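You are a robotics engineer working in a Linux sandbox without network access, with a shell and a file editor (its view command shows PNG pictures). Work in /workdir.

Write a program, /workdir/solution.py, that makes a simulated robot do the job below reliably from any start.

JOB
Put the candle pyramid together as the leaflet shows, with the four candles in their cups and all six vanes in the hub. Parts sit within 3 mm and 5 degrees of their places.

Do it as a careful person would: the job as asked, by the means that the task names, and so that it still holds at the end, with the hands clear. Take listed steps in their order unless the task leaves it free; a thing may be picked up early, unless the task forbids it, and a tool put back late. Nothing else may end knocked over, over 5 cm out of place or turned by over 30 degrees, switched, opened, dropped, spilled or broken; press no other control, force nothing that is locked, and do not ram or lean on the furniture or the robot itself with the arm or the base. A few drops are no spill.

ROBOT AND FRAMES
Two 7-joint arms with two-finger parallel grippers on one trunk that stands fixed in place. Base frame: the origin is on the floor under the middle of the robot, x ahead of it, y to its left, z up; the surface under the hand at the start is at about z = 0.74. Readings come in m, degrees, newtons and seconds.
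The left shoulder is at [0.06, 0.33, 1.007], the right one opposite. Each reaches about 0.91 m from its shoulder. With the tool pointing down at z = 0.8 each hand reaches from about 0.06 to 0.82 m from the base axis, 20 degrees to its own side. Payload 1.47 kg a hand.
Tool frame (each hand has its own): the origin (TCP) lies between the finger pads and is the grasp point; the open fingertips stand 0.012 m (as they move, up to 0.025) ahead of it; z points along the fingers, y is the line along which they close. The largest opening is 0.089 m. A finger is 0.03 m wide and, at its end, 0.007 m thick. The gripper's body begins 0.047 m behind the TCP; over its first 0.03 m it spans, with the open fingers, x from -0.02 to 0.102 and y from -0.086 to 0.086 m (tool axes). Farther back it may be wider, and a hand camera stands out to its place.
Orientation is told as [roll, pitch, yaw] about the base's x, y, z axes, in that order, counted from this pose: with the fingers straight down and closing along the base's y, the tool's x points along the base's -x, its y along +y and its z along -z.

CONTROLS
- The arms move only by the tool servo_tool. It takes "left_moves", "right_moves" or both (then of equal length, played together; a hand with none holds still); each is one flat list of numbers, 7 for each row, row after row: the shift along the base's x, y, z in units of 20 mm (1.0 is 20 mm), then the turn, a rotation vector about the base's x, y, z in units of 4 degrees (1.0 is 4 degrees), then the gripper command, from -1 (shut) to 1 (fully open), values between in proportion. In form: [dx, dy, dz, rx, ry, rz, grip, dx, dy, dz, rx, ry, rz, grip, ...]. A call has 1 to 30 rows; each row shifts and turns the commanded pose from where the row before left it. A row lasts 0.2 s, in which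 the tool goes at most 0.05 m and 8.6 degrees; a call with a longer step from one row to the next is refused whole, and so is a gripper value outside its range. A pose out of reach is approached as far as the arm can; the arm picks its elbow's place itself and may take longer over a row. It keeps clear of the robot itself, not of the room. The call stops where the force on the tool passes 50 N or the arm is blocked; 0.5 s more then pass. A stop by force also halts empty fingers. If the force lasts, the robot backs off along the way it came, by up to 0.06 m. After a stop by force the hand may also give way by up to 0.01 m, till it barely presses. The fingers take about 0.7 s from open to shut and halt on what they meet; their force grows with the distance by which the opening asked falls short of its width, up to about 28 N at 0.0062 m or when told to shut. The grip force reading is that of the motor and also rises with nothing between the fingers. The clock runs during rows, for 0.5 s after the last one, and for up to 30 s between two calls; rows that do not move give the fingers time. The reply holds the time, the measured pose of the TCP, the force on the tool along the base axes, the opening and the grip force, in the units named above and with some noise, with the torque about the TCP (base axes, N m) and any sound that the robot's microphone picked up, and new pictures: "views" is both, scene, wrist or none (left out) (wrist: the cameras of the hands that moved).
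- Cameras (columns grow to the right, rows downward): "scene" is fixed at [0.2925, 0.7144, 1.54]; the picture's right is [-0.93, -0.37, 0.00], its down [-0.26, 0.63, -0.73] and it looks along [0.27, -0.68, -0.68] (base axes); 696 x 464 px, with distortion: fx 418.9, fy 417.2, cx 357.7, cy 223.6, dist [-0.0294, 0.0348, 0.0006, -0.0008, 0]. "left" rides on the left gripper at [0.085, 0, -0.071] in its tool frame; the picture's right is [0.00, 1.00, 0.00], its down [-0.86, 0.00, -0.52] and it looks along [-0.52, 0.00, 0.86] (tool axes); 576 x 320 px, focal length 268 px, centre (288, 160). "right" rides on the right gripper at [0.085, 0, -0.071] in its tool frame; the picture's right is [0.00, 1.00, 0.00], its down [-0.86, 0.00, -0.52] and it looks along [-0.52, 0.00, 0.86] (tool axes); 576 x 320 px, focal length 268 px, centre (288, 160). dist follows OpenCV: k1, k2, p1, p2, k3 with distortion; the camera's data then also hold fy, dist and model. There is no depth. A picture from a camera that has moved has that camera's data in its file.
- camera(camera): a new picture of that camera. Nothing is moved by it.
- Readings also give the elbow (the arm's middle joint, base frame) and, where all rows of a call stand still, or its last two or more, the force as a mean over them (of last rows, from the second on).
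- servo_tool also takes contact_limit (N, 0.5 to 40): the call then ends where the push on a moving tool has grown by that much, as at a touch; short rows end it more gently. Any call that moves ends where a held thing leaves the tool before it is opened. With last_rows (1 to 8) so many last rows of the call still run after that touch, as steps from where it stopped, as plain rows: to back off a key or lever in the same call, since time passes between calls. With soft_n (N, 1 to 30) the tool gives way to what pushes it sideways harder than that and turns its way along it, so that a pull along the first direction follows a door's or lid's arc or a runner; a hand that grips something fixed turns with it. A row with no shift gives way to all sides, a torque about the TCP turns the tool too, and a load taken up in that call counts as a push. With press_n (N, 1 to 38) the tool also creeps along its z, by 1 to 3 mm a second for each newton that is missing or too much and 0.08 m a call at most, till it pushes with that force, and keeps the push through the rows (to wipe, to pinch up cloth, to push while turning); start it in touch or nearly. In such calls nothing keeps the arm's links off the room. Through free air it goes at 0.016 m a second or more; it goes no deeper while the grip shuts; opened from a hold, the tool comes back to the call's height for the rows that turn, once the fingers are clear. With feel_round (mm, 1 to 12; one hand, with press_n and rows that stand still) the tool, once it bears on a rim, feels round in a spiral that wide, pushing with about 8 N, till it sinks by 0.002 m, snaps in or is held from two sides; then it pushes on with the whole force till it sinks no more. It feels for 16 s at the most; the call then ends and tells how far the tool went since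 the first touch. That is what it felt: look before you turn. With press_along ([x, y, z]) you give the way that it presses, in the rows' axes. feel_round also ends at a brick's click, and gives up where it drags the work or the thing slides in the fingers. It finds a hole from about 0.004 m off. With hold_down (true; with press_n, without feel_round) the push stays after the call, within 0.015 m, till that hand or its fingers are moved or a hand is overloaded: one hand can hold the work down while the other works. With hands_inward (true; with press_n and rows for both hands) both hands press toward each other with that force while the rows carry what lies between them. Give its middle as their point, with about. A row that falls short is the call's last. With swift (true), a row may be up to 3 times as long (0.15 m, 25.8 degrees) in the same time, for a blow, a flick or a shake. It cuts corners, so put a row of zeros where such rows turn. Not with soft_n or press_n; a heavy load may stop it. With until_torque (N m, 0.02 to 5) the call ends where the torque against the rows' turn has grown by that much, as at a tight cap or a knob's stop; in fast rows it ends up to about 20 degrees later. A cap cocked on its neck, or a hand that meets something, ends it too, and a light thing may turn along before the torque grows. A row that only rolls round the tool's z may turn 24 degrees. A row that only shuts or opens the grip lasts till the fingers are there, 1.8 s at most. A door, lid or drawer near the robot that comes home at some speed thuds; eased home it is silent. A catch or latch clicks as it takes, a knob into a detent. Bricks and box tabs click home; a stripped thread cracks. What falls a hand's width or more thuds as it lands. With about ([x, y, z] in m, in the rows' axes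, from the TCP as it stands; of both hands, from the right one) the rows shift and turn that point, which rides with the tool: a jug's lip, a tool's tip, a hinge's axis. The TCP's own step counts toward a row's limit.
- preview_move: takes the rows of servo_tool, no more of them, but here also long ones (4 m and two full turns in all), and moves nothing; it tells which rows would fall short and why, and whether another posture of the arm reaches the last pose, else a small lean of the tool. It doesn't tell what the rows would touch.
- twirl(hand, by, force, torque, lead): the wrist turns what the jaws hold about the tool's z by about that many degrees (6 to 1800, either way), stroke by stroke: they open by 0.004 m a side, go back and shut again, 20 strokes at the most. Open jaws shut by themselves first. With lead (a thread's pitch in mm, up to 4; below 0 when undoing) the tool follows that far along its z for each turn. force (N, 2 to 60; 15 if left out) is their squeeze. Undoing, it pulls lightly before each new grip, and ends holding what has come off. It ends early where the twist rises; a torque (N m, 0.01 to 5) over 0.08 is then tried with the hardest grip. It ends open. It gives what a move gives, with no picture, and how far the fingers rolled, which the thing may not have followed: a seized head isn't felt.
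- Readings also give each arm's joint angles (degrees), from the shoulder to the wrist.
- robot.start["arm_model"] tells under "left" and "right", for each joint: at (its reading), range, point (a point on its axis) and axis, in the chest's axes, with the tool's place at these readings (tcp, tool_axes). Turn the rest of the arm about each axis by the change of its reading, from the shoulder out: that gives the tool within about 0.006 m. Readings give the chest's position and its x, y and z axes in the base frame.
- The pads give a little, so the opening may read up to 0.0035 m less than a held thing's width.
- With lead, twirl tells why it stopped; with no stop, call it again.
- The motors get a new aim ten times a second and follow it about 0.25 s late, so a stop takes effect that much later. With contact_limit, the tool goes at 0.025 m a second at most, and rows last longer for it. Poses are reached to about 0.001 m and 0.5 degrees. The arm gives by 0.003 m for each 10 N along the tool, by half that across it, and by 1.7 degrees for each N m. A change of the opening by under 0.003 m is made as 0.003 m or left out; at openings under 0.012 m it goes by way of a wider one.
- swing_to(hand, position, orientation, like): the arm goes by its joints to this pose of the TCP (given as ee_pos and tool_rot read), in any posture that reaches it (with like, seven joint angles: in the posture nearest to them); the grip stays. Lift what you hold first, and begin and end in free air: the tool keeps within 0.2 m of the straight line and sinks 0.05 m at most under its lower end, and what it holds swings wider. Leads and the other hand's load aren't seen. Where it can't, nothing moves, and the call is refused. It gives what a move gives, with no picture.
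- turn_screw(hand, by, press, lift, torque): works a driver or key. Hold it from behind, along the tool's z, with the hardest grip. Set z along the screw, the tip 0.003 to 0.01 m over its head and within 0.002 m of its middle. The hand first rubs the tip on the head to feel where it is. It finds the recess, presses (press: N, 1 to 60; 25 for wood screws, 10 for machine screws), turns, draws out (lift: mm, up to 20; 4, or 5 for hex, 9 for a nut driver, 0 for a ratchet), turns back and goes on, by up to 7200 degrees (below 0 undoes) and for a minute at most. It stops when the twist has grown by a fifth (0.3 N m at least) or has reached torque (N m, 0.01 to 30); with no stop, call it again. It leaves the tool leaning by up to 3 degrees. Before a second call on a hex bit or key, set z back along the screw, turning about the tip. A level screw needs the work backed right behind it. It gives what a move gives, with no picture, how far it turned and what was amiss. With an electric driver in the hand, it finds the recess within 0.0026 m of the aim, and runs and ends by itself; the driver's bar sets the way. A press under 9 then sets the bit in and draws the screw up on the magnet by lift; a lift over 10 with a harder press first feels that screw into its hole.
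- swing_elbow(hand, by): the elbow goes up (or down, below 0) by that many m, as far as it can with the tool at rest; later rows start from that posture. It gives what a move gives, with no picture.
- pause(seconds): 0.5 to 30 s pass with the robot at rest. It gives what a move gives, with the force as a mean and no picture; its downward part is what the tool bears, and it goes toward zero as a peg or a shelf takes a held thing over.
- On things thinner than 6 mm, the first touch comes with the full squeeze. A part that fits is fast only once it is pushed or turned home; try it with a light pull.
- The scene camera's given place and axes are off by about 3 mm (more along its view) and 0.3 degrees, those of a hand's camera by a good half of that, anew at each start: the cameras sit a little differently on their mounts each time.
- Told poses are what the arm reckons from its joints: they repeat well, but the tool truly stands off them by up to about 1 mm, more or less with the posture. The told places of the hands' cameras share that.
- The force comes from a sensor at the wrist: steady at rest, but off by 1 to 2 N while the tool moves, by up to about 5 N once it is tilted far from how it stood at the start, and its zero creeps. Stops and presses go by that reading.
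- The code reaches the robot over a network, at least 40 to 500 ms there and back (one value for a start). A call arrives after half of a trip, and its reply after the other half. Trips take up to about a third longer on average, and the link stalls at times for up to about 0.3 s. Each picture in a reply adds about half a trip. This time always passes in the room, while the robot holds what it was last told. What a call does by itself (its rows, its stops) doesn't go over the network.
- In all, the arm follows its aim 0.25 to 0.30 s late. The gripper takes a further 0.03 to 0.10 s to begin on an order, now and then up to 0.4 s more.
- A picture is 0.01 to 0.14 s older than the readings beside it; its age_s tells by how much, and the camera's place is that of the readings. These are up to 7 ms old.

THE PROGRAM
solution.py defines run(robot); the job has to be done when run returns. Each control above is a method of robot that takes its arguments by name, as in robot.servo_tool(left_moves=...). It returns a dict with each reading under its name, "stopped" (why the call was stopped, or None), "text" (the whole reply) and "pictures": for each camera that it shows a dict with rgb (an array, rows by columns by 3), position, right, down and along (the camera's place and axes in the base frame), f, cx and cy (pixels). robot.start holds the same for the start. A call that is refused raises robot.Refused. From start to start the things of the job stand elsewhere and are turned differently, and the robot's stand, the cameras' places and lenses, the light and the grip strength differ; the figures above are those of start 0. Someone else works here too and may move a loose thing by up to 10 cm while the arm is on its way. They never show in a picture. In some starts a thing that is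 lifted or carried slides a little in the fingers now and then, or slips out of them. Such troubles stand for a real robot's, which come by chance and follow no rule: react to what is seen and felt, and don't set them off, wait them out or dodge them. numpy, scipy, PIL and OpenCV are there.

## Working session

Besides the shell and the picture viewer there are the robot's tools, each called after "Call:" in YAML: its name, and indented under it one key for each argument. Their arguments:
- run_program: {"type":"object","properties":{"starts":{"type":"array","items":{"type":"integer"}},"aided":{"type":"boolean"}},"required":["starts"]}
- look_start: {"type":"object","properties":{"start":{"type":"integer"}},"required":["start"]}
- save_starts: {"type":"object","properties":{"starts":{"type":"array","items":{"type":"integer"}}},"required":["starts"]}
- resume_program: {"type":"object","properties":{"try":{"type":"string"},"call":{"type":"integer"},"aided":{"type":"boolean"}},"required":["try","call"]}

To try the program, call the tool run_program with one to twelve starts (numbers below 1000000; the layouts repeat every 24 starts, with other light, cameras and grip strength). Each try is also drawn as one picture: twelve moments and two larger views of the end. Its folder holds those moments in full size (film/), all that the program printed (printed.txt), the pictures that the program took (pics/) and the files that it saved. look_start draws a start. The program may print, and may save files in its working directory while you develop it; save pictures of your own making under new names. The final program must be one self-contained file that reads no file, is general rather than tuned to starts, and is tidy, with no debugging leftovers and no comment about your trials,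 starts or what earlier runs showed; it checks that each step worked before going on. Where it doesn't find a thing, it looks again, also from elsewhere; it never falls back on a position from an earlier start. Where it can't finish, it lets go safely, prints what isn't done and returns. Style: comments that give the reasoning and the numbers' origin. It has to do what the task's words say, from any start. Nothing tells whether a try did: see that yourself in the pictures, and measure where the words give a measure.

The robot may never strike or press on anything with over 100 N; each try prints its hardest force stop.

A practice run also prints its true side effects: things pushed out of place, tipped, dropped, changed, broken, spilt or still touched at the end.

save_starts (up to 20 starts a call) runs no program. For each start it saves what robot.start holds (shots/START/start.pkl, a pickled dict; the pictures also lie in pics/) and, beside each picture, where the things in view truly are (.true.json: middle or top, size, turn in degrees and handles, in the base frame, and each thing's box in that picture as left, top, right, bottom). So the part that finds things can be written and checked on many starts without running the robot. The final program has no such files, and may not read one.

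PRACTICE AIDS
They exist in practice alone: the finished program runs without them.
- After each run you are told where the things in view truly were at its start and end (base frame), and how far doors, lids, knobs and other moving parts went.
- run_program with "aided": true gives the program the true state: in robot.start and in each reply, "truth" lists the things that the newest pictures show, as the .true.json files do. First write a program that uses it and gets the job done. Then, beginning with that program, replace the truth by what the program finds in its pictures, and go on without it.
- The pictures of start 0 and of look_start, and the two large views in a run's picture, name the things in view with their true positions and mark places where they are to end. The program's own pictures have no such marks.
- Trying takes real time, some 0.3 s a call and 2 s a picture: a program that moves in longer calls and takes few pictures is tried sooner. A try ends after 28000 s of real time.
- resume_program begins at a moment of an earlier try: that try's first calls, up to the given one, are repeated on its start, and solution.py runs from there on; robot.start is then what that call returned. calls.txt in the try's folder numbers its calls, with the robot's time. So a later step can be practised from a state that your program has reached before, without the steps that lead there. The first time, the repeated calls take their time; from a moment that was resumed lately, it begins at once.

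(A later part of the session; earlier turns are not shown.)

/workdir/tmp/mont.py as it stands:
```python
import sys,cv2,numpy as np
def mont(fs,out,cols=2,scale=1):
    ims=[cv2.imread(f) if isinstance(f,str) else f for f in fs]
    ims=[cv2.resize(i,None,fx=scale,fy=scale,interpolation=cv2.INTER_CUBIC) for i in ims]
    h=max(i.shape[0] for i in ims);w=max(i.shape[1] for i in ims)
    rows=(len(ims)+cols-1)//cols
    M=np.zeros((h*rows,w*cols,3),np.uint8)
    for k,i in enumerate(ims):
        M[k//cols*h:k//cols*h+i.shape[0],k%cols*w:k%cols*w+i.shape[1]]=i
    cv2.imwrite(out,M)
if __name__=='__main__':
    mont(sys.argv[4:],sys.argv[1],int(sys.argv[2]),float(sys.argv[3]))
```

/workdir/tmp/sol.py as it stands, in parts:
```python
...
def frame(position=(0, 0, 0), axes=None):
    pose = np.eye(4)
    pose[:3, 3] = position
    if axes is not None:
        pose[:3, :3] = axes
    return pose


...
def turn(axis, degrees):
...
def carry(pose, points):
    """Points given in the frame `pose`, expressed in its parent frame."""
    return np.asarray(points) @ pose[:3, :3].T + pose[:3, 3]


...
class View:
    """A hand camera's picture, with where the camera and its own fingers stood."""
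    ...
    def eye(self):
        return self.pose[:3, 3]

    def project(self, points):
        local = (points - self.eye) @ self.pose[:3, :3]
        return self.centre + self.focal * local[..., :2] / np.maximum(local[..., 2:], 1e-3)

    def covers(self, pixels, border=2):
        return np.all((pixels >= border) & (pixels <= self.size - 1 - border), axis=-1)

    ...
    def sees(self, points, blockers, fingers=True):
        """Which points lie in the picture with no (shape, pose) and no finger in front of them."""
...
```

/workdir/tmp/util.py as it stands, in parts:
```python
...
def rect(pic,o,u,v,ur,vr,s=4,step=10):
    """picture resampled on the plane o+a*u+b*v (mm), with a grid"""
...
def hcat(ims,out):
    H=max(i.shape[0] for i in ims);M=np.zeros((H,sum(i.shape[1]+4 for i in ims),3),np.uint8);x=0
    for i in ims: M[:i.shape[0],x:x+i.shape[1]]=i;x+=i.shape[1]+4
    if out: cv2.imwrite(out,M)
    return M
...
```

Call:
run_program:
  starts: [12,13,14,15,16,17,18,19,20,21,22,23]
  aided: true

```text
start 12: the program ran to its end; ended at 61 s after 31 calls; force stops 0; side effects: none; picture: runs/011_start12/film.png
truly, at the start (base frame, m): pyramid base middle [0.544, -0.011, 0.764], turned -93.0 degrees; turntable middle [0.672, -0.221, 0.854], turned -80.0 degrees; wooden fir tree middle [0.571, -0.343, 0.777], turned 93.0 degrees; pillar middle [0.676, -0.36, 0.825], turned -62.0 degrees; pillar middle [0.7, -0.404, 0.825], turned -62.0 degrees; bridge bar middle [0.379, 0.278, 0.747], turned 141.0 degrees; candle middle [0.449, -0.166, 0.781], turned -125.0 degrees; candle middle [0.486, -0.193, 0.781], turned -125.0 degrees; candle middle [0.422, -0.204, 0.781], turned -125.0 degrees; candle middle [0.46, -0.23, 0.781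], turned -125.0 degrees; vane hub middle [0.567, 0.176, 0.765], turned -83.0 degrees; vane middle [0.848, 0.527, 0.753], turned 12.0 degrees; vane middle [0.524, 0.497, 0.753], turned 91.0 degrees; vane middle [0.578, 0.366, 0.753], turned 69.0 degrees; vane middle [0.723, 0.269, 0.763], turned 0.0 degrees; vane middle [0.736, -0.085, 0.753], turned -120.0 degrees
truly, at the end (base frame, m): pyramid base middle [0.544, -0.011, 0.764], turned -93.0 degrees; turntable middle [0.672, -0.221, 0.854], turned -80.0 degrees; wooden fir tree middle [0.571, -0.343, 0.777], turned 93.0 degrees; bridge bar middle [0.379, 0.278, 0.747], turned 141.0 degrees; candle middle [0.449, -0.166, 0.781], turned -125.0 degrees; candle middle [0.486, -0.193, 0.781], turned -125.0 degrees; candle middle [0.422, -0.204, 0.781], turned -125.0 degrees; candle middle [0.46, -0.23, 0.781], turned -125.0 degrees; vane hub middle [0.567, 0.176, 0.765], turned -83.0 degrees; vane middle [0.848, 0.527, 0.753], turned 12.0 degrees; vane middle [0.524, 0.497, 0.753], turned 91.0 degrees; vane middle [0.578, 0.366, 0.753], turned 69.0 degrees; vane middle [0.723, 0.269, 0.763], turned 0.0 degrees; vane middle [0.736, -0.085, 0.753], turned -120.0 degrees; vane middle [0.723, 0.165, 0.763], turned 0.0 degrees
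t 60.5

start 13: the program ran to its end; ended at 46 s after 31 calls; force stops 0; side effects: none; picture: runs/011_start13/film.png
truly, at the start (base frame, m): pyramid base middle [0.642, -0.008, 0.764], turned -92.0 degrees; turntable middle [0.454, -0.282, 0.848], turned -104.0 degrees; wooden fir tree middle [0.581, -0.177, 0.777], turned 156.0 degrees; pillar middle [0.734, -0.359, 0.825], turned -100.0 degrees; pillar middle [0.725, -0.408, 0.825], turned -100.0 degrees; bridge bar middle [0.547, 0.385, 0.747], turned -168.0 degrees; candle middle [0.59, -0.295, 0.781], turned -90.0 degrees; candle middle [0.636, -0.294, 0.781], turned -90.0 degrees; candle middle [0.59, -0.341, 0.781], turned -90.0 degrees; candle middle [0.636, -0.34, 0.781], turned -90.0 degrees; vane hub middle [0.54, 0.181, 0.765], turned -121.0 degrees; vane middle [0.831, 0.52, 0.753], turned 52.0 degrees; vane middle [0.768, 0.364, 0.763], turned 0.0 degrees; vane middle [0.768, 0.312, 0.763], turned 0.0 degrees; vane middle [0.683, 0.466, 0.753], turned -85.0 degrees; vane middle [0.767, 0.208, 0.763], turned 0.0 degrees
truly, at the end (base frame, m): pyramid base middle [0.642, -0.008, 0.764], turned -92.0 degrees; turntable middle [0.454, -0.282, 0.848], turned -104.0 degrees; wooden fir tree middle [0.581, -0.177, 0.777], turned 156.0 degrees; pillar middle [0.734, -0.359, 0.825], turned -100.0 degrees; pillar middle [0.725, -0.408, 0.825], turned -100.0 degrees; bridge bar middle [0.547, 0.385, 0.747], turned -168.0 degrees; candle middle [0.59, -0.295, 0.781], turned -90.0 degrees; candle middle [0.636, -0.294, 0.781], turned -90.0 degrees; candle middle [0.59, -0.341, 0.781], turned -90.0 degrees; candle middle [0.636, -0.34, 0.781], turned -90.0 degrees; vane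 hub middle [0.54, 0.181, 0.765], turned -121.0 degrees; vane middle [0.831, 0.52, 0.753], turned 52.0 degrees; vane middle [0.768, 0.364, 0.763], turned 0.0 degrees; vane middle [0.768, 0.312, 0.763], turned 0.0 degrees; vane middle [0.683, 0.466, 0.753], turned -85.0 degrees; vane middle [0.767, 0.208, 0.763], turned 0.0 degrees
t 45.4

start 14: the program ran to its end; ended at 57 s after 31 calls; force stops 0; side effects: none; picture: runs/011_start14/film.png
truly, at the start (base frame, m): pyramid base middle [0.619, -0.057, 0.764], turned -80.0 degrees; turntable middle [0.696, -0.261, 0.854], turned -89.0 degrees; wooden fir tree middle [0.422, -0.229, 0.777], turned 168.0 degrees; pillar middle [0.693, -0.39, 0.825], turned -106.0 degrees; pillar middle [0.679, -0.438, 0.825], turned -106.0 degrees; bridge bar middle [0.601, 0.288, 0.747], turned 94.0 degrees; candle middle [0.55, -0.262, 0.781], turned -90.0 degrees; candle middle [0.596, -0.262, 0.781], turned -90.0 degrees; candle middle [0.55, -0.308, 0.781], turned -90.0 degrees; candle middle [0.596, -0.308, 0.781], turned -90.0 degrees; vane hub middle [0.589, 0.129, 0.765], turned -89.0 degrees; vane middle [0.723, 0.375, 0.763], turned 0.0 degrees; vane middle [0.342, 0.057, 0.753], turned 117.0 degrees; vane middle [0.657, 0.466, 0.753], turned -156.0 degrees; vane middle [0.723, 0.219, 0.763], turned 0.0 degrees; vane middle [0.723, 0.167, 0.763], turned 0.0 degrees
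truly, at the end (base frame, m): pyramid base middle [0.619, -0.057, 0.764], turned -80.0 degrees; turntable middle [0.696, -0.261, 0.854], turned -89.0 degrees; wooden fir tree middle [0.422, -0.229, 0.777], turned 168.0 degrees; pillar middle [0.693, -0.39, 0.825], turned -106.0 degrees; pillar middle [0.679, -0.438, 0.825], turned -106.0 degrees; bridge bar middle [0.601, 0.288, 0.747], turned 94.0 degrees; candle middle [0.55, -0.262, 0.781], turned -90.0 degrees; candle middle [0.596, -0.262, 0.781], turned -90.0 degrees; candle middle [0.55, -0.308, 0.781], turned -90.0 degrees; candle middle [0.596, -0.308, 0.781], turned -90.0 degrees; vane hub middle [0.589, 0.129, 0.765], turned -89.0 degrees; vane middle [0.723, 0.375, 0.763], turned 0.0 degrees; vane middle [0.342, 0.057, 0.753], turned 117.0 degrees; vane middle [0.657, 0.466, 0.753], turned -156.0 degrees; vane middle [0.723, 0.219, 0.763], turned 0.0 degrees; vane middle [0.723, 0.167, 0.763], turned 0.0 degrees
t 57.2

start 15: the program ran to its end; ended at 50 s after 31 calls; force stops 0; side effects: none; picture: runs/011_start15/film.png
truly, at the start (base frame, m): pyramid base middle [0.509, 0.04, 0.764], turned -23.0 degrees; turntable middle [0.877, -0.145, 0.848], turned -103.0 degrees; wooden fir tree middle [0.747, -0.439, 0.777], turned 119.0 degrees; pillar middle [0.707, -0.307, 0.825], turned -92.0 degrees; pillar middle [0.705, -0.357, 0.825], turned -92.0 degrees; bridge bar middle [0.464, 0.336, 0.747], turned 109.0 degrees; candle middle [0.533, -0.254, 0.781], turned -112.0 degrees; candle middle [0.576, -0.271, 0.781], turned -112.0 degrees; candle middle [0.516, -0.297, 0.781], turned -112.0 degrees; candle middle [0.559, -0.314, 0.781], turned -112.0 degrees;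 vane hub middle [0.594, 0.243, 0.765], turned 5.0 degrees; vane middle [0.773, 0.425, 0.763], turned 0.0 degrees; vane middle [0.741, 0.529, 0.753], turned 32.0 degrees; vane middle [0.606, 0.339, 0.753], turned -166.0 degrees; vane middle [0.773, 0.269, 0.763], turned 0.0 degrees; vane middle [0.773, 0.217, 0.763], turned 0.0 degrees
truly, at the end (base frame, m): pyramid base middle [0.509, 0.04, 0.764], turned -23.0 degrees; turntable middle [0.877, -0.145, 0.848], turned -103.0 degrees; wooden fir tree middle [0.747, -0.439, 0.777], turned 119.0 degrees; pillar middle [0.707, -0.307, 0.825], turned -92.0 degrees; pillar middle [0.705, -0.357, 0.825], turned -92.0 degrees; bridge bar middle [0.464, 0.336, 0.747], turned 109.0 degrees; candle middle [0.533, -0.254, 0.781], turned -112.0 degrees; candle middle [0.576, -0.271, 0.781], turned -112.0 degrees; candle middle [0.516, -0.297, 0.781], turned -112.0 degrees; candle middle [0.559, -0.314, 0.781], turned -112.0 degrees; vane hub middle [0.594, 0.243, 0.765], turned 5.0 degrees; vane middle [0.773, 0.425, 0.763], turned 0.0 degrees; vane middle [0.741, 0.529, 0.753], turned 32.0 degrees; vane middle [0.606, 0.339, 0.753], turned -166.0 degrees; vane middle [0.773, 0.269, 0.763], turned 0.0 degrees; vane middle [0.773, 0.217, 0.763], turned 0.0 degrees
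t 49.7

start 16: the program ran to its end; ended at 55 s after 31 calls; force stops 0; side effects: none; picture: runs/011_start16/film.png
truly, at the start (base frame, m): pyramid base middle [0.563, -0.102, 0.764], turned -92.0 degrees; turntable middle [0.847, -0.277, 0.838], turned -62.0 degrees; wooden fir tree middle [0.348, -0.44, 0.777], turned 43.0 degrees; pillar middle [0.727, -0.42, 0.825], turned -108.0 degrees; pillar middle [0.712, -0.468, 0.825], turned -108.0 degrees; bridge bar middle [0.418, 0.106, 0.747], turned 30.0 degrees; candle middle [0.557, -0.361, 0.781], turned -106.0 degrees; candle middle [0.601, -0.373, 0.781], turned -106.0 degrees; candle middle [0.544, -0.405, 0.781], turned -106.0 degrees; candle middle [0.589, -0.418, 0.781], turned -106.0 degrees; vane hub middle [0.592, 0.134, 0.765], turned -179.0 degrees; vane middle [0.723, 0.325, 0.763], turned 0.0 degrees; vane middle [0.723, 0.273, 0.763], turned 0.0 degrees; vane middle [0.817, 0.415, 0.753], turned 12.0 degrees; vane middle [0.469, 0.378, 0.753], turned -173.0 degrees; vane middle [0.723, 0.117, 0.763], turned 0.0 degrees
truly, at the end (base frame, m): pyramid base middle [0.563, -0.102, 0.764], turned -92.0 degrees; turntable middle [0.847, -0.277, 0.838], turned -62.0 degrees; wooden fir tree middle [0.348, -0.44, 0.777], turned 43.0 degrees; pillar middle [0.727, -0.42, 0.825], turned -108.0 degrees; pillar middle [0.712, -0.468, 0.825], turned -108.0 degrees; bridge bar middle [0.418, 0.106, 0.747], turned 30.0 degrees; candle middle [0.557, -0.361, 0.781], turned -106.0 degrees; candle middle [0.601, -0.373, 0.781], turned -106.0 degrees; candle middle [0.544, -0.405, 0.781], turned -106.0 degrees; candle middle [0.589, -0.418, 0.781], turned -106.0 degrees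; vane hub middle [0.592, 0.134, 0.765], turned -179.0 degrees; vane middle [0.723, 0.325, 0.763], turned 0.0 degrees; vane middle [0.723, 0.273, 0.763], turned 0.0 degrees; vane middle [0.817, 0.415, 0.753], turned 12.0 degrees; vane middle [0.469, 0.378, 0.753], turned -173.0 degrees; vane middle [0.723, 0.117, 0.763], turned 0.0 degrees
t 55.2

start 17: the program ran to its end; ended at 48 s after 31 calls; force stops 0; side effects: none; picture: runs/011_start17/film.png
truly, at the start (base frame, m): pyramid base middle [0.654, -0.006, 0.764], turned -90.0 degrees; turntable middle [0.717, -0.192, 0.854], turned -91.0 degrees; wooden fir tree middle [0.389, -0.105, 0.777], turned 160.0 degrees; pillar middle [0.806, -0.308, 0.825], turned -102.0 degrees; pillar middle [0.795, -0.357, 0.825], turned -102.0 degrees; bridge bar middle [0.368, 0.16, 0.747], turned -145.0 degrees; candle middle [0.55, -0.297, 0.781], turned -86.0 degrees; candle middle [0.596, -0.294, 0.781], turned -86.0 degrees; candle middle [0.554, -0.343, 0.781], turned -86.0 degrees; candle middle [0.599, -0.34, 0.781], turned -86.0 degrees; vane hub middle [0.634, 0.199, 0.765], turned -93.0 degrees; vane middle [0.748, 0.531, 0.753], turned 94.0 degrees; vane middle [0.773, 0.373, 0.763], turned 0.0 degrees; vane middle [0.444, 0.339, 0.753], turned 78.0 degrees; vane middle [0.773, 0.269, 0.763], turned 0.0 degrees; vane middle [0.773, 0.217, 0.763], turned 0.0 degrees
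truly, at the end (base frame, m): pyramid base middle [0.654, -0.006, 0.764], turned -90.0 degrees; turntable middle [0.717, -0.192, 0.854], turned -91.0 degrees; wooden fir tree middle [0.389, -0.105, 0.777], turned 160.0 degrees; pillar middle [0.806, -0.308, 0.825], turned -102.0 degrees; pillar middle [0.795, -0.357, 0.825], turned -102.0 degrees; bridge bar middle [0.368, 0.16, 0.747], turned -145.0 degrees; candle middle [0.55, -0.297, 0.781], turned -86.0 degrees; candle middle [0.596, -0.294, 0.781], turned -86.0 degrees; candle middle [0.554, -0.343, 0.781], turned -86.0 degrees; candle middle [0.599, -0.34, 0.781], turned -86.0 degrees; vane hub middle [0.634, 0.199, 0.765], turned -93.0 degrees; vane middle [0.748, 0.531, 0.753], turned 94.0 degrees; vane middle [0.773, 0.373, 0.763], turned 0.0 degrees; vane middle [0.444, 0.339, 0.753], turned 78.0 degrees; vane middle [0.773, 0.269, 0.763], turned 0.0 degrees; vane middle [0.773, 0.217, 0.763], turned 0.0 degrees
t 48.1

start 18: the program ran to its end; ended at 49 s after 31 calls; force stops 0; side effects: none; picture: runs/011_start18/film.png
truly, at the start (base frame, m): pyramid base middle [0.571, -0.006, 0.764], turned -97.0 degrees; turntable middle [0.732, -0.211, 0.854], turned -109.0 degrees; wooden fir tree middle [0.49, -0.199, 0.777], turned -91.0 degrees; pillar middle [0.745, -0.335, 0.825], turned -62.0 degrees; pillar middle [0.769, -0.379, 0.825], turned -62.0 degrees; bridge bar middle [0.316, 0.016, 0.747], turned -86.0 degrees; candle middle [0.441, -0.285, 0.781], turned -68.0 degrees; candle middle [0.484, -0.268, 0.781], turned -68.0 degrees; candle middle [0.458, -0.327, 0.781], turned -68.0 degrees; candle middle [0.501, -0.31, 0.781], turned -68.0 degrees; vane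 hub middle [0.566, 0.189, 0.765], turned -106.0 degrees; vane middle [0.532, 0.391, 0.753], turned -12.0 degrees; vane middle [0.66, 0.45, 0.757], turned -91.0 degrees; vane middle [0.735, 0.432, 0.753], turned -92.0 degrees; vane middle [0.4, 0.193, 0.753], turned 172.0 degrees; vane middle [0.723, 0.217, 0.763], turned 0.0 degrees
truly, at the end (base frame, m): pyramid base middle [0.571, -0.006, 0.764], turned -97.0 degrees; turntable middle [0.732, -0.211, 0.854], turned -109.0 degrees; wooden fir tree middle [0.49, -0.199, 0.777], turned -91.0 degrees; pillar middle [0.745, -0.335, 0.825], turned -62.0 degrees; pillar middle [0.769, -0.379, 0.825], turned -62.0 degrees; bridge bar middle [0.316, 0.016, 0.747], turned -86.0 degrees; candle middle [0.441, -0.285, 0.781], turned -68.0 degrees; candle middle [0.484, -0.268, 0.781], turned -68.0 degrees; candle middle [0.458, -0.327, 0.781], turned -68.0 degrees; candle middle [0.501, -0.31, 0.781], turned -68.0 degrees; vane hub middle [0.566, 0.189, 0.765], turned -106.0 degrees; vane middle [0.532, 0.391, 0.753], turned -12.0 degrees; vane middle [0.66, 0.45, 0.757], turned -91.0 degrees; vane middle [0.735, 0.432, 0.753], turned -92.0 degrees; vane middle [0.4, 0.193, 0.753], turned 172.0 degrees; vane middle [0.723, 0.217, 0.763], turned 0.0 degrees
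t 49.1

start 19: the program ran to its end; ended at 52 s after 31 calls; force stops 0; side effects: none; picture: runs/011_start19/film.png
truly, at the start (base frame, m): pyramid base middle [0.47, -0.042, 0.764], turned 4.0 degrees; turntable middle [0.889, -0.185, 0.838], turned 88.0 degrees; wooden fir tree middle [0.336, -0.255, 0.777], turned -79.0 degrees; pillar middle [0.697, -0.344, 0.825], turned -93.0 degrees; pillar middle [0.694, -0.394, 0.825], turned -93.0 degrees; bridge bar middle [0.486, 0.211, 0.747], turned -87.0 degrees; candle middle [0.52, -0.273, 0.781], turned -110.0 degrees; candle middle [0.563, -0.288, 0.781], turned -110.0 degrees; candle middle [0.504, -0.316, 0.781], turned -110.0 degrees; candle middle [0.547, -0.331, 0.781], turned -110.0 degrees; vane hub middle [0.575, 0.164, 0.765], turned -76.0 degrees; vane middle [0.553, 0.462, 0.753], turned -166.0 degrees; vane middle [0.723, 0.373, 0.763], turned 0.0 degrees; vane middle [0.558, 0.3, 0.753], turned -94.0 degrees; vane middle [0.723, 0.269, 0.763], turned 0.0 degrees; vane middle [0.405, 0.211, 0.753], turned 86.0 degrees
truly, at the end (base frame, m): pyramid base middle [0.47, -0.042, 0.764], turned 4.0 degrees; turntable middle [0.889, -0.185, 0.838], turned 88.0 degrees; wooden fir tree middle [0.336, -0.255, 0.777], turned -79.0 degrees; pillar middle [0.697, -0.344, 0.825], turned -93.0 degrees; pillar middle [0.694, -0.394, 0.825], turned -93.0 degrees; bridge bar middle [0.486, 0.211, 0.747], turned -87.0 degrees; candle middle [0.52, -0.273, 0.781], turned -110.0 degrees; candle middle [0.563, -0.288, 0.781], turned -110.0 degrees; candle middle [0.504, -0.316, 0.781], turned -110.0 degrees; candle middle [0.547, -0.331, 0.781], turned -110.0 degrees; vane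 hub middle [0.575, 0.164, 0.765], turned -76.0 degrees; vane middle [0.553, 0.462, 0.753], turned -166.0 degrees; vane middle [0.723, 0.373, 0.763], turned 0.0 degrees; vane middle [0.558, 0.3, 0.753], turned -94.0 degrees; vane middle [0.723, 0.269, 0.763], turned 0.0 degrees; vane middle [0.405, 0.211, 0.753], turned 86.0 degrees
t 51.8

start 20: the program ran to its end; ended at 56 s after 31 calls; force stops 0; side effects: none; picture: runs/011_start20/film.png
truly, at the start (base frame, m): pyramid base middle [0.594, -0.01, 0.764], turned -92.0 degrees; turntable middle [0.699, -0.223, 0.854], turned -90.0 degrees; wooden fir tree middle [0.491, -0.171, 0.777], turned -179.0 degrees; pillar middle [0.772, -0.336, 0.825], turned -103.0 degrees; pillar middle [0.761, -0.385, 0.825], turned -103.0 degrees; bridge bar middle [0.363, -0.026, 0.747], turned 114.0 degrees; candle middle [0.522, -0.302, 0.781], turned -119.0 degrees; candle middle [0.562, -0.325, 0.781], turned -119.0 degrees; candle middle [0.5, -0.343, 0.781], turned -119.0 degrees; candle middle [0.54, -0.365, 0.781], turned -119.0 degrees; vane hub middle [0.58, 0.175, 0.765], turned 173.0 degrees; vane middle [0.723, 0.425, 0.763], turned 0.0 degrees; vane middle [0.57, 0.372, 0.753], turned -65.0 degrees; vane middle [0.723, 0.321, 0.763], turned 0.0 degrees; vane middle [0.64, 0.54, 0.753], turned 4.0 degrees; vane middle [0.416, 0.302, 0.753], turned 33.0 degrees
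truly, at the end (base frame, m): pyramid base middle [0.594, -0.01, 0.764], turned -92.0 degrees; turntable middle [0.699, -0.223, 0.854], turned -90.0 degrees; wooden fir tree middle [0.491, -0.171, 0.777], turned -179.0 degrees; pillar middle [0.772, -0.336, 0.825], turned -103.0 degrees; pillar middle [0.761, -0.385, 0.825], turned -103.0 degrees; bridge bar middle [0.363, -0.026, 0.747], turned 114.0 degrees; candle middle [0.522, -0.302, 0.781], turned -119.0 degrees; candle middle [0.562, -0.325, 0.781], turned -119.0 degrees; candle middle [0.5, -0.343, 0.781], turned -119.0 degrees; candle middle [0.54, -0.365, 0.781], turned -119.0 degrees; vane hub middle [0.58, 0.175, 0.765], turned 173.0 degrees; vane middle [0.723, 0.425, 0.763], turned 0.0 degrees; vane middle [0.57, 0.372, 0.753], turned -65.0 degrees; vane middle [0.723, 0.321, 0.763], turned 0.0 degrees; vane middle [0.64, 0.54, 0.753], turned 4.0 degrees; vane middle [0.416, 0.302, 0.753], turned 33.0 degrees
t 55.9

start 21: the program ran to its end; ended at 59 s after 31 calls; force stops 0; side effects: none; picture: runs/011_start21/film.png
truly, at the start (base frame, m): pyramid base middle [0.617, -0.155, 0.764], turned -92.0 degrees; turntable middle [0.514, -0.592, 0.848], turned -146.0 degrees; wooden fir tree middle [0.398, -0.229, 0.777], turned -48.0 degrees; pillar middle [0.803, -0.472, 0.825], turned -111.0 degrees; pillar middle [0.785, -0.519, 0.825], turned -111.0 degrees; bridge bar middle [0.507, 0.001, 0.747], turned 7.0 degrees; candle middle [0.505, -0.423, 0.781], turned -96.0 degrees; candle middle [0.551, -0.428, 0.781], turned -96.0 degrees; candle middle [0.5, -0.468, 0.781], turned -96.0 degrees; candle middle [0.546, -0.474, 0.781], turned -96.0 degrees; vane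 hub middle [0.589, 0.221, 0.765], turned 3.0 degrees; vane middle [0.568, 0.35, 0.753], turned 11.0 degrees; vane middle [0.723, 0.223, 0.763], turned 0.0 degrees; vane middle [0.723, 0.171, 0.763], turned 0.0 degrees; vane middle [0.396, 0.176, 0.753], turned 113.0 degrees; vane middle [0.723, 0.067, 0.763], turned 0.0 degrees
truly, at the end (base frame, m): pyramid base middle [0.617, -0.155, 0.764], turned -92.0 degrees; turntable middle [0.514, -0.592, 0.848], turned -146.0 degrees; wooden fir tree middle [0.398, -0.229, 0.777], turned -48.0 degrees; pillar middle [0.803, -0.472, 0.825], turned -111.0 degrees; pillar middle [0.785, -0.519, 0.825], turned -111.0 degrees; bridge bar middle [0.507, 0.001, 0.747], turned 7.0 degrees; candle middle [0.505, -0.423, 0.781], turned -96.0 degrees; candle middle [0.551, -0.428, 0.781], turned -96.0 degrees; candle middle [0.5, -0.468, 0.781], turned -96.0 degrees; candle middle [0.546, -0.474, 0.781], turned -96.0 degrees; vane hub middle [0.589, 0.221, 0.765], turned 3.0 degrees; vane middle [0.568, 0.35, 0.753], turned 11.0 degrees; vane middle [0.723, 0.223, 0.763], turned 0.0 degrees; vane middle [0.723, 0.171, 0.763], turned 0.0 degrees; vane middle [0.396, 0.176, 0.753], turned 113.0 degrees; vane middle [0.723, 0.067, 0.763], turned 0.0 degrees
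t 58.8

start 22: the program ran to its end; ended at 55 s after 31 calls; force stops 0; side effects: none; picture: runs/011_start22/film.png
truly, at the start (base frame, m): pyramid base middle [0.572, -0.11, 0.764], turned -99.0 degrees; turntable middle [0.846, -0.265, 0.848], turned -71.0 degrees; wooden fir tree middle [0.321, -0.208, 0.777], turned -60.0 degrees; pillar middle [0.75, -0.454, 0.825], turned -99.0 degrees; pillar middle [0.743, -0.503, 0.825], turned -99.0 degrees; bridge bar middle [0.561, 0.261, 0.747], turned 73.0 degrees; candle middle [0.587, -0.405, 0.781], turned -108.0 degrees; candle middle [0.63, -0.419, 0.781], turned -108.0 degrees; candle middle [0.572, -0.449, 0.781], turned -108.0 degrees; candle middle [0.616, -0.463, 0.781], turned -108.0 degrees; vane hub middle [0.566, 0.094, 0.765], turned -94.0 degrees; vane middle [0.713, 0.32, 0.763], turned 2.0 degrees; vane middle [0.399, 0.195, 0.753], turned 174.0 degrees; vane middle [0.716, 0.216, 0.763], turned 2.0 degrees; vane middle [0.693, 0.433, 0.753], turned 84.0 degrees; vane middle [0.719, 0.112, 0.763], turned 2.0 degrees
truly, at the end (base frame, m): pyramid base middle [0.572, -0.11, 0.764], turned -99.0 degrees; turntable middle [0.846, -0.265, 0.848], turned -71.0 degrees; wooden fir tree middle [0.321, -0.208, 0.777], turned -60.0 degrees; pillar middle [0.75, -0.454, 0.825], turned -99.0 degrees; pillar middle [0.743, -0.503, 0.825], turned -99.0 degrees; bridge bar middle [0.561, 0.261, 0.747], turned 73.0 degrees; candle middle [0.587, -0.405, 0.781], turned -108.0 degrees; candle middle [0.63, -0.419, 0.781], turned -108.0 degrees; candle middle [0.572, -0.449, 0.781], turned -108.0 degrees; candle middle [0.616, -0.463, 0.781], turned -108.0 degrees; vane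 hub middle [0.566, 0.094, 0.765], turned -94.0 degrees; vane middle [0.713, 0.32, 0.763], turned 2.0 degrees; vane middle [0.399, 0.195, 0.753], turned 174.0 degrees; vane middle [0.716, 0.216, 0.763], turned 2.0 degrees; vane middle [0.693, 0.433, 0.753], turned 84.0 degrees; vane middle [0.719, 0.112, 0.763], turned 2.0 degrees
t 55.2

start 23: the program ran to its end; ended at 52 s after 31 calls; force stops 0; side effects: none; picture: runs/011_start23/film.png
truly, at the start (base frame, m): pyramid base middle [0.458, -0.047, 0.764], turned -50.0 degrees; turntable middle [0.784, -0.104, 0.854], turned -79.0 degrees; wooden fir tree middle [0.798, -0.233, 0.777], turned -16.0 degrees; pillar middle [0.721, -0.353, 0.825], turned -96.0 degrees; pillar middle [0.716, -0.403, 0.825], turned -96.0 degrees; bridge bar middle [0.394, 0.249, 0.747], turned 61.0 degrees; candle middle [0.491, -0.272, 0.781], turned -58.0 degrees; candle middle [0.53, -0.247, 0.781], turned -58.0 degrees; candle middle [0.516, -0.311, 0.781], turned -58.0 degrees; candle middle [0.555, -0.286, 0.781], turned -58.0 degrees; vane hub middle [0.566, 0.204, 0.765], turned -92.0 degrees; vane middle [0.498, 0.475, 0.753], turned 154.0 degrees; vane middle [0.723, 0.373, 0.763], turned 0.0 degrees; vane middle [0.723, 0.321, 0.763], turned 0.0 degrees; vane middle [0.554, 0.368, 0.753], turned 143.0 degrees; vane middle [0.723, 0.217, 0.763], turned 0.0 degrees
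truly, at the end (base frame, m): pyramid base middle [0.458, -0.047, 0.764], turned -50.0 degrees; turntable middle [0.784, -0.104, 0.854], turned -79.0 degrees; wooden fir tree middle [0.798, -0.233, 0.777], turned -16.0 degrees; pillar middle [0.721, -0.353, 0.825], turned -96.0 degrees; pillar middle [0.716, -0.403, 0.825], turned -96.0 degrees; bridge bar middle [0.394, 0.249, 0.747], turned 61.0 degrees; candle middle [0.491, -0.272, 0.781], turned -58.0 degrees; candle middle [0.53, -0.247, 0.781], turned -58.0 degrees; candle middle [0.516, -0.311, 0.781], turned -58.0 degrees; candle middle [0.555, -0.286, 0.781], turned -58.0 degrees; vane hub middle [0.566, 0.204, 0.765], turned -92.0 degrees; vane middle [0.498, 0.475, 0.753], turned 154.0 degrees; vane middle [0.723, 0.373, 0.763], turned 0.0 degrees; vane middle [0.723, 0.321, 0.763], turned 0.0 degrees; vane middle [0.554, 0.368, 0.753], turned 143.0 degrees; vane middle [0.723, 0.217, 0.763], turned 0.0 degrees
t 51.6
```

```bash
cd /workdir && cat > tmp/data.py <<'EOF'
import sys,pickle,glob,json
sys.path.insert(0,'/workdir/tmp')
from sol import *
from util import hcat,vcat,mont
def load(s):
    L=pickle.load(open(glob.glob(f'/workdir/runs/01[01]_start{s}/log.pkl')[0],'rb'))
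    V=[View(v['pic'],np.eye(4),v['tool'],v['opening']) for v in L['views']]
    for v,w in zip(V,L['views']): v.hand=w['hand']
    T={}
    for v in L['views']:
        tr=v['truth']
        for t in (tr['things'] if isinstance(tr,dict) else tr) or []: T[(t['name'],tuple(np.round(t['centre'],2)))]=t
    return V,list(T.values()),L['start']
EOF
python3 - <<'EOF'
import sys;sys.path.insert(0,'/workdir/tmp')
from data import *
import collections
for s in range(24):
    V,T,_=load(s)
    c=collections.Counter(t['name'] for t in T)
    if s==0:
        print(c)
        for t in T:
            if t['name'] not in('vane','candle','pillar'): print(t['name'],t['centre'],t['size'],t['yaw'],t['tilt'],t['foot_top_z'])
    print(s,c['vane'],c['candle'],[ (t['name'][:7],t['centre'][:2],t['yaw']) for t in T if t['name'] in('leaflet','slotted strip')], [t['tilt'] for t in T if t['name']=='vane'])
EOF
```

```text
Counter({'vane': 5, 'candle': 4, 'pillar': 2, 'pyramid base': 1, 'turntable': 1, 'wooden fir tree': 1, 'bridge bar': 1, 'vane hub': 1})
pyramid base [0.532, -0.1, 0.764] [0.21, 0.21, 0.047] -97.0 0 [0.74, 0.787]
turntable [0.677, -0.291, 0.854] [0.104, 0.104, 0.217] -89.0 0 [0.746, 0.963]
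wooden fir tree [0.518, -0.291, 0.777] [0.048, 0.048, 0.075] 148.0 0 [0.74, 0.815]
bridge bar [0.418, 0.136, 0.747] [0.188, 0.024, 0.014] 54.0 0 [0.74, 0.754]
vane hub [0.567, 0.102, 0.765] [0.092, 0.092, 0.05] -98.0 0 [0.74, 0.79]
0 5 4 [] [80, 80, 3, 3, 80]
1 5 4 [] [3, 80, 3, 90, 3]
2 5 4 [] [80, 3, 3, 3, 80]
3 5 4 [] [80, 3, 3, 3, 80]
4 5 4 [] [3, 80, 80, 3, 3]
5 5 4 [] [80, 80, 3, 3, 3]
6 5 4 [] [90, 3, 80, 3, 3]
7 5 4 [] [3, 80, 3, 3, 80]
8 5 4 [] [80, 80, 3, 3, 3]
9 5 4 [] [3, 80, 80, 3, 3]
10 5 4 [] [3, 3, 80, 3, 80]
11 5 4 [] [80, 3, 3, 3, 3]
12 6 4 [] [80, 80, 80, 3, 80, 3]
13 5 4 [] [80, 3, 3, 10, 3]
14 6 4 [] [3, 80, 80, 3, 3, 80]
15 5 4 [] [3, 80, 80, 3, 3]
16 5 4 [] [3, 3, 80, 80, 3]
17 5 4 [] [80, 3, 80, 3, 3]
18 5 4 [] [80, 29, 80, 80, 3]
19 5 4 [] [80, 3, 80, 3, 80]
20 6 4 [] [3, 80, 3, 80, 80, 3]
21 6 4 [] [80, 3, 3, 80, 3, 3]
22 6 4 [] [3, 80, 3, 80, 3, 3]
23 5 4 [] [80, 3, 3, 80, 3]
```

```bash
cd /workdir && cat >> tmp/data.py <<'EOF'
def ortho(V,z=0.75,res=0.002):
    X,Y=np.meshgrid(np.arange(1.08,0.18,-res),np.arange(0.72,-0.72,-res),indexing='ij')
    P=np.stack([X,Y,np.full_like(X,z)],-1).reshape(-1,3);best=np.full(len(P),9.);out=np.zeros((len(P),3),np.uint8)
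    for v in V:
        px=v.project(P);ok=v.covers(px)
        ok&=~((px[:,1]>195)&(np.abs(px[:,0]-288)>80))
        d=np.where(ok,np.linalg.norm(P[:,:2]-v.eye[:2],axis=1),9)
        b=d<best;best[b]=d[b];q=px[b].round().astype(int);out[b]=v.rgb[q[:,1],q[:,0],::-1]
    return out.reshape(*X.shape,3)
EOF
python3 - <<'EOF'
import sys;sys.path.insert(0,'/workdir/tmp')
from data import *
ims=[]
for s in [5,6,8,9,13,17,18,21]:
    im=ortho(load(s)[0]);cv2.putText(im,str(s),(5,25),0,0.9,(0,255,255),2);ims.append(im)
mont(ims,'tmp/m1.png',2,1)
EOF
```

```text
(no output)
```

View /workdir/tmp/m1.png

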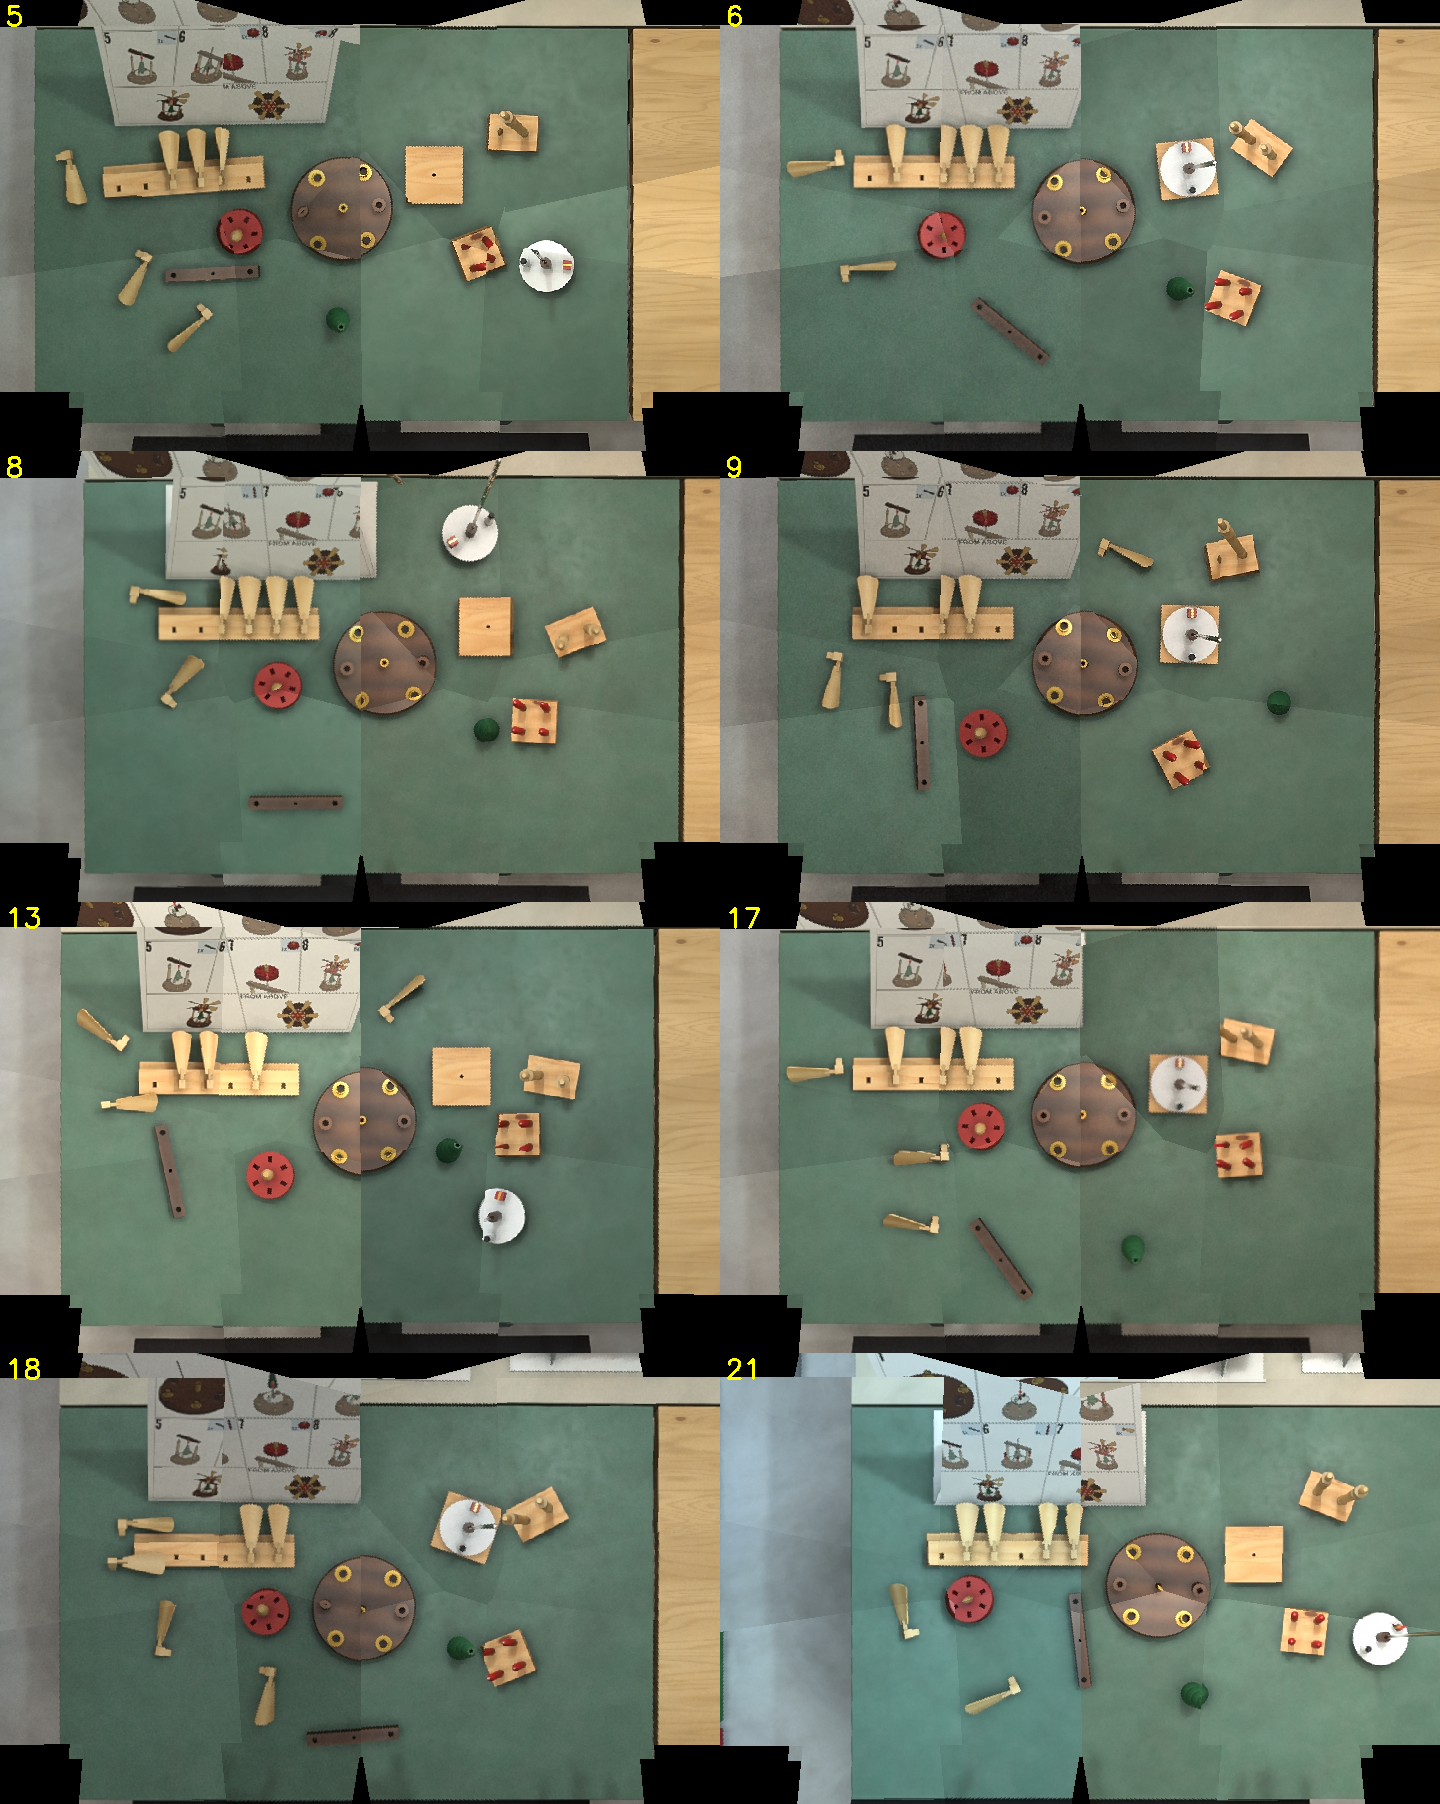

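```bash
cd /workdir && cat > tmp/col.py <<'EOF'
from data import *
def tone(rgb):
    L=np.log(cv2.GaussianBlur(rgb,(0,0),0.7)+6)
    return np.stack([L[...,0]-L[...,1],L[...,2]-L[...,1],L[...,1]],-1)
def mat_tone(t):
    s=t[::3,::3].reshape(-1,3)
    ok=(s[:,0]<-0.12)&(s[:,1]<0.12)&(s[:,2]>np.log(45))&(s[:,0]>-0.7)
    return np.median(s[ok],0),ok.mean()
D={k:[] for k in ['mat','base','bar','hub','candle','tree','pillar','disc','vane']};M=[]
for s in range(24):
    V,T,_=load(s)
    for v in V:
        t=tone(v.rgb);m,fr=mat_tone(t);M.append([*m,fr]);t=t-m
        def add(k,P):
            P=np.atleast_2d(P);ok=v.sees(P,[]);q=v.project(P[ok]).round().astype(int);D[k]+=list(t[q[:,1],q[:,0]])
        for th in T:
            c=np.array(th['centre']);n=th['name'];F=frame(c)@turn('z',th['yaw'])
            if n=='pyramid base': add('base',carry(F,[(.04,0,0),(-.04,0,0),(0,.05,0),(0,-.05,0),(0,.085,0)]));add('mat',carry(F,[(0,.125,-.024),(0,-.125,-.024)]))
            if n=='bridge bar': add('bar',carry(F,[(.04,0,0),(-.04,0,0)]));add('mat',carry(F,[(0,.03,-.007),(0,-.03,-.007)]))
            if n=='vane hub': add('hub',carry(F,[(0,.036,0),(0,-.036,0)]))
            if n=='candle': add('candle',c+[0,0,.015])
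            if n=='wooden fir tree': add('tree',[c,c-[0,0,.02]]);add('mat',c+[[.04,0,-.037],[-.04,0,-.037],[0,.04,-.037]])
            if n=='pillar': add('pillar',[c,c+[0,0,.04]])
            if n=='turntable' and th['tilt']==0: add('disc',carry(F,[(0,.035,-.078),(0,-.035,-.078)]))
            if n=='vane' and th['tilt']==3: add('vane',carry(F,[(.03,0,0.003)]))
M=np.array(M);print('mat tone',np.percentile(M,[0,5,50,95,100],axis=0).round(2))
im=np.full((600,1200,3),255,np.uint8)
cols=dict(mat=(0,160,0),base=(20,40,90),bar=(120,60,120),hub=(0,0,255),candle=(255,0,255),tree=(200,200,0),pillar=(0,140,255),disc=(130,130,130),vane=(0,220,220))
for k,d in D.items():
    d=np.array(d);print(k,len(d),np.percentile(d,[3,50,97],axis=0).T.round(2).tolist())
    for u,w,l in d:
        cv2.circle(im,(int((u+1)*170),int(300-w*300)),1,cols[k],-1);cv2.circle(im,(600+int((u+1)*170),int(250-l*150)),1,cols[k],-1)
for u in np.arange(-1,2.5,.5):
    for o in (0,600): cv2.putText(im,'%.1f'%u,(o+int((u+1)*170),590),0,.4,(0,0,0))
for w in np.arange(-1,1,.25): cv2.putText(im,'%.2f'%w,(0,int(300-w*300)),0,.4,(0,0,0));cv2.putText(im,'%.1f'%(w*2),(600,int(250-w*300)),0,.4,(0,0,0))
cv2.imwrite('/workdir/tmp/m1.png',im)
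EOF
cd tmp && python3 col.py
```

```text
mat tone [[-0.34 -0.19  4.48  0.25]
 [-0.25 -0.18  4.61  0.31]
 [-0.21 -0.16  4.76  0.48]
 [-0.17 -0.13  4.94  0.66]
 [-0.16 -0.04  5.05  0.75]]
mat 1002 [[-0.04, 0.01, 0.05], [-0.05, 0.0, 0.03], [-0.32, -0.05, 0.09]]
base 764 [[0.39, 0.45, 0.52], [-0.09, -0.01, 0.04], [-0.45, -0.24, 0.11]]
bar 270 [[0.37, 0.42, 0.5], [-0.05, 0.03, 0.06], [-0.63, -0.39, -0.19]]
hub 314 [[0.88, 1.12, 1.26], [0.06, 0.09, 0.12], [-0.73, -0.49, -0.22]]
candle 452 [[1.25, 1.53, 1.61], [-0.12, 0.0, 0.08], [-1.28, -1.06, -0.72]]
tree 252 [[-0.49, -0.41, -0.31], [-0.34, -0.27, -0.19], [-0.66, -0.29, -0.12]]
pillar 293 [[0.35, 0.43, 0.48], [-0.37, -0.3, -0.14], [-0.33, -0.12, 0.41]]
disc 183 [[0.19, 0.23, 0.98], [-0.23, 0.1, 0.13], [-0.83, 0.23, 0.6]]
vane 313 [[0.26, 0.36, 0.4], [-0.23, -0.15, -0.1], [0.43, 0.54, 0.63]]
```

View /workdir/tmp/m1.png

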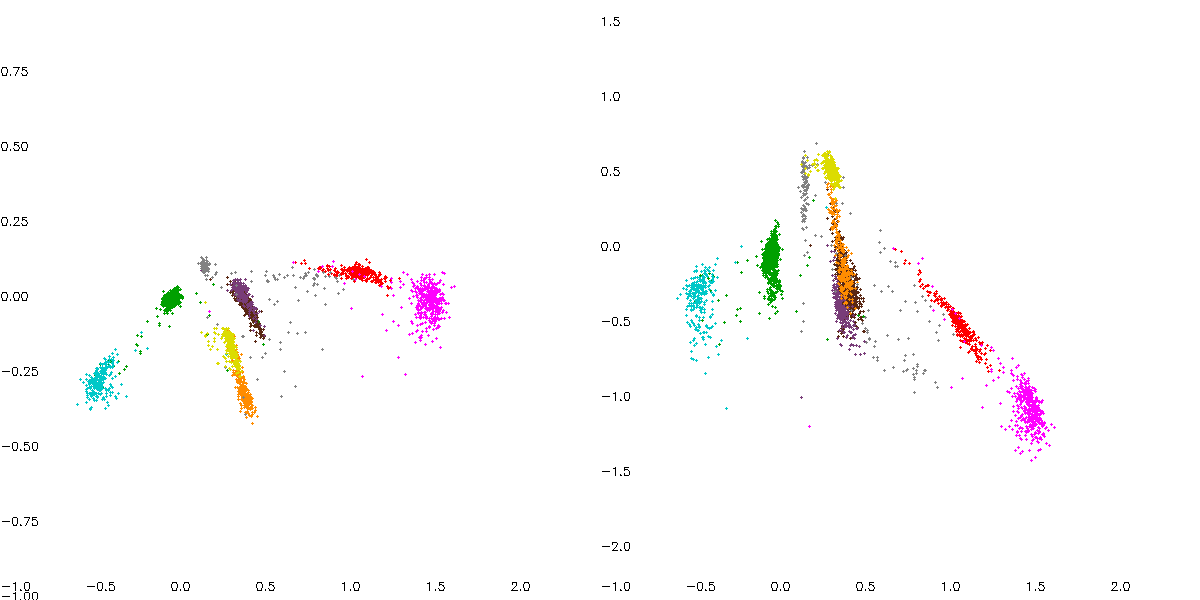

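```bash
cd /workdir && grep -h -o '{"name": "\(leaflet\|slotted strip\|candle block\|[a-z ]*rest\|pillar [a-z]*\)[^}]*}' shots/*/pics/*.true.json | sed 's/"box.*//' | awk -F'"' '{k=$4; if(c[k]++<2) print}'; cd tmp; python3 - <<'EOF'
from data import *
from util import rect
L=pickle.load(open('/workdir/runs/010_start1/log.pkl','rb'))['views']
a=rect(L[1]['pic'],(0.62,-0.38,0.76),(0,-1,0),(1,0,0),(-170,170),(-170,170),s=2,step=20)
b=rect(L[8]['pic'],(0.75,0.2,0.76),(0,-1,0),(1,0,0),(-230,230),(-140,200),s=2,step=20)
hcat([a,b],'m1.png')
EOF
```

```text
(no output)
```

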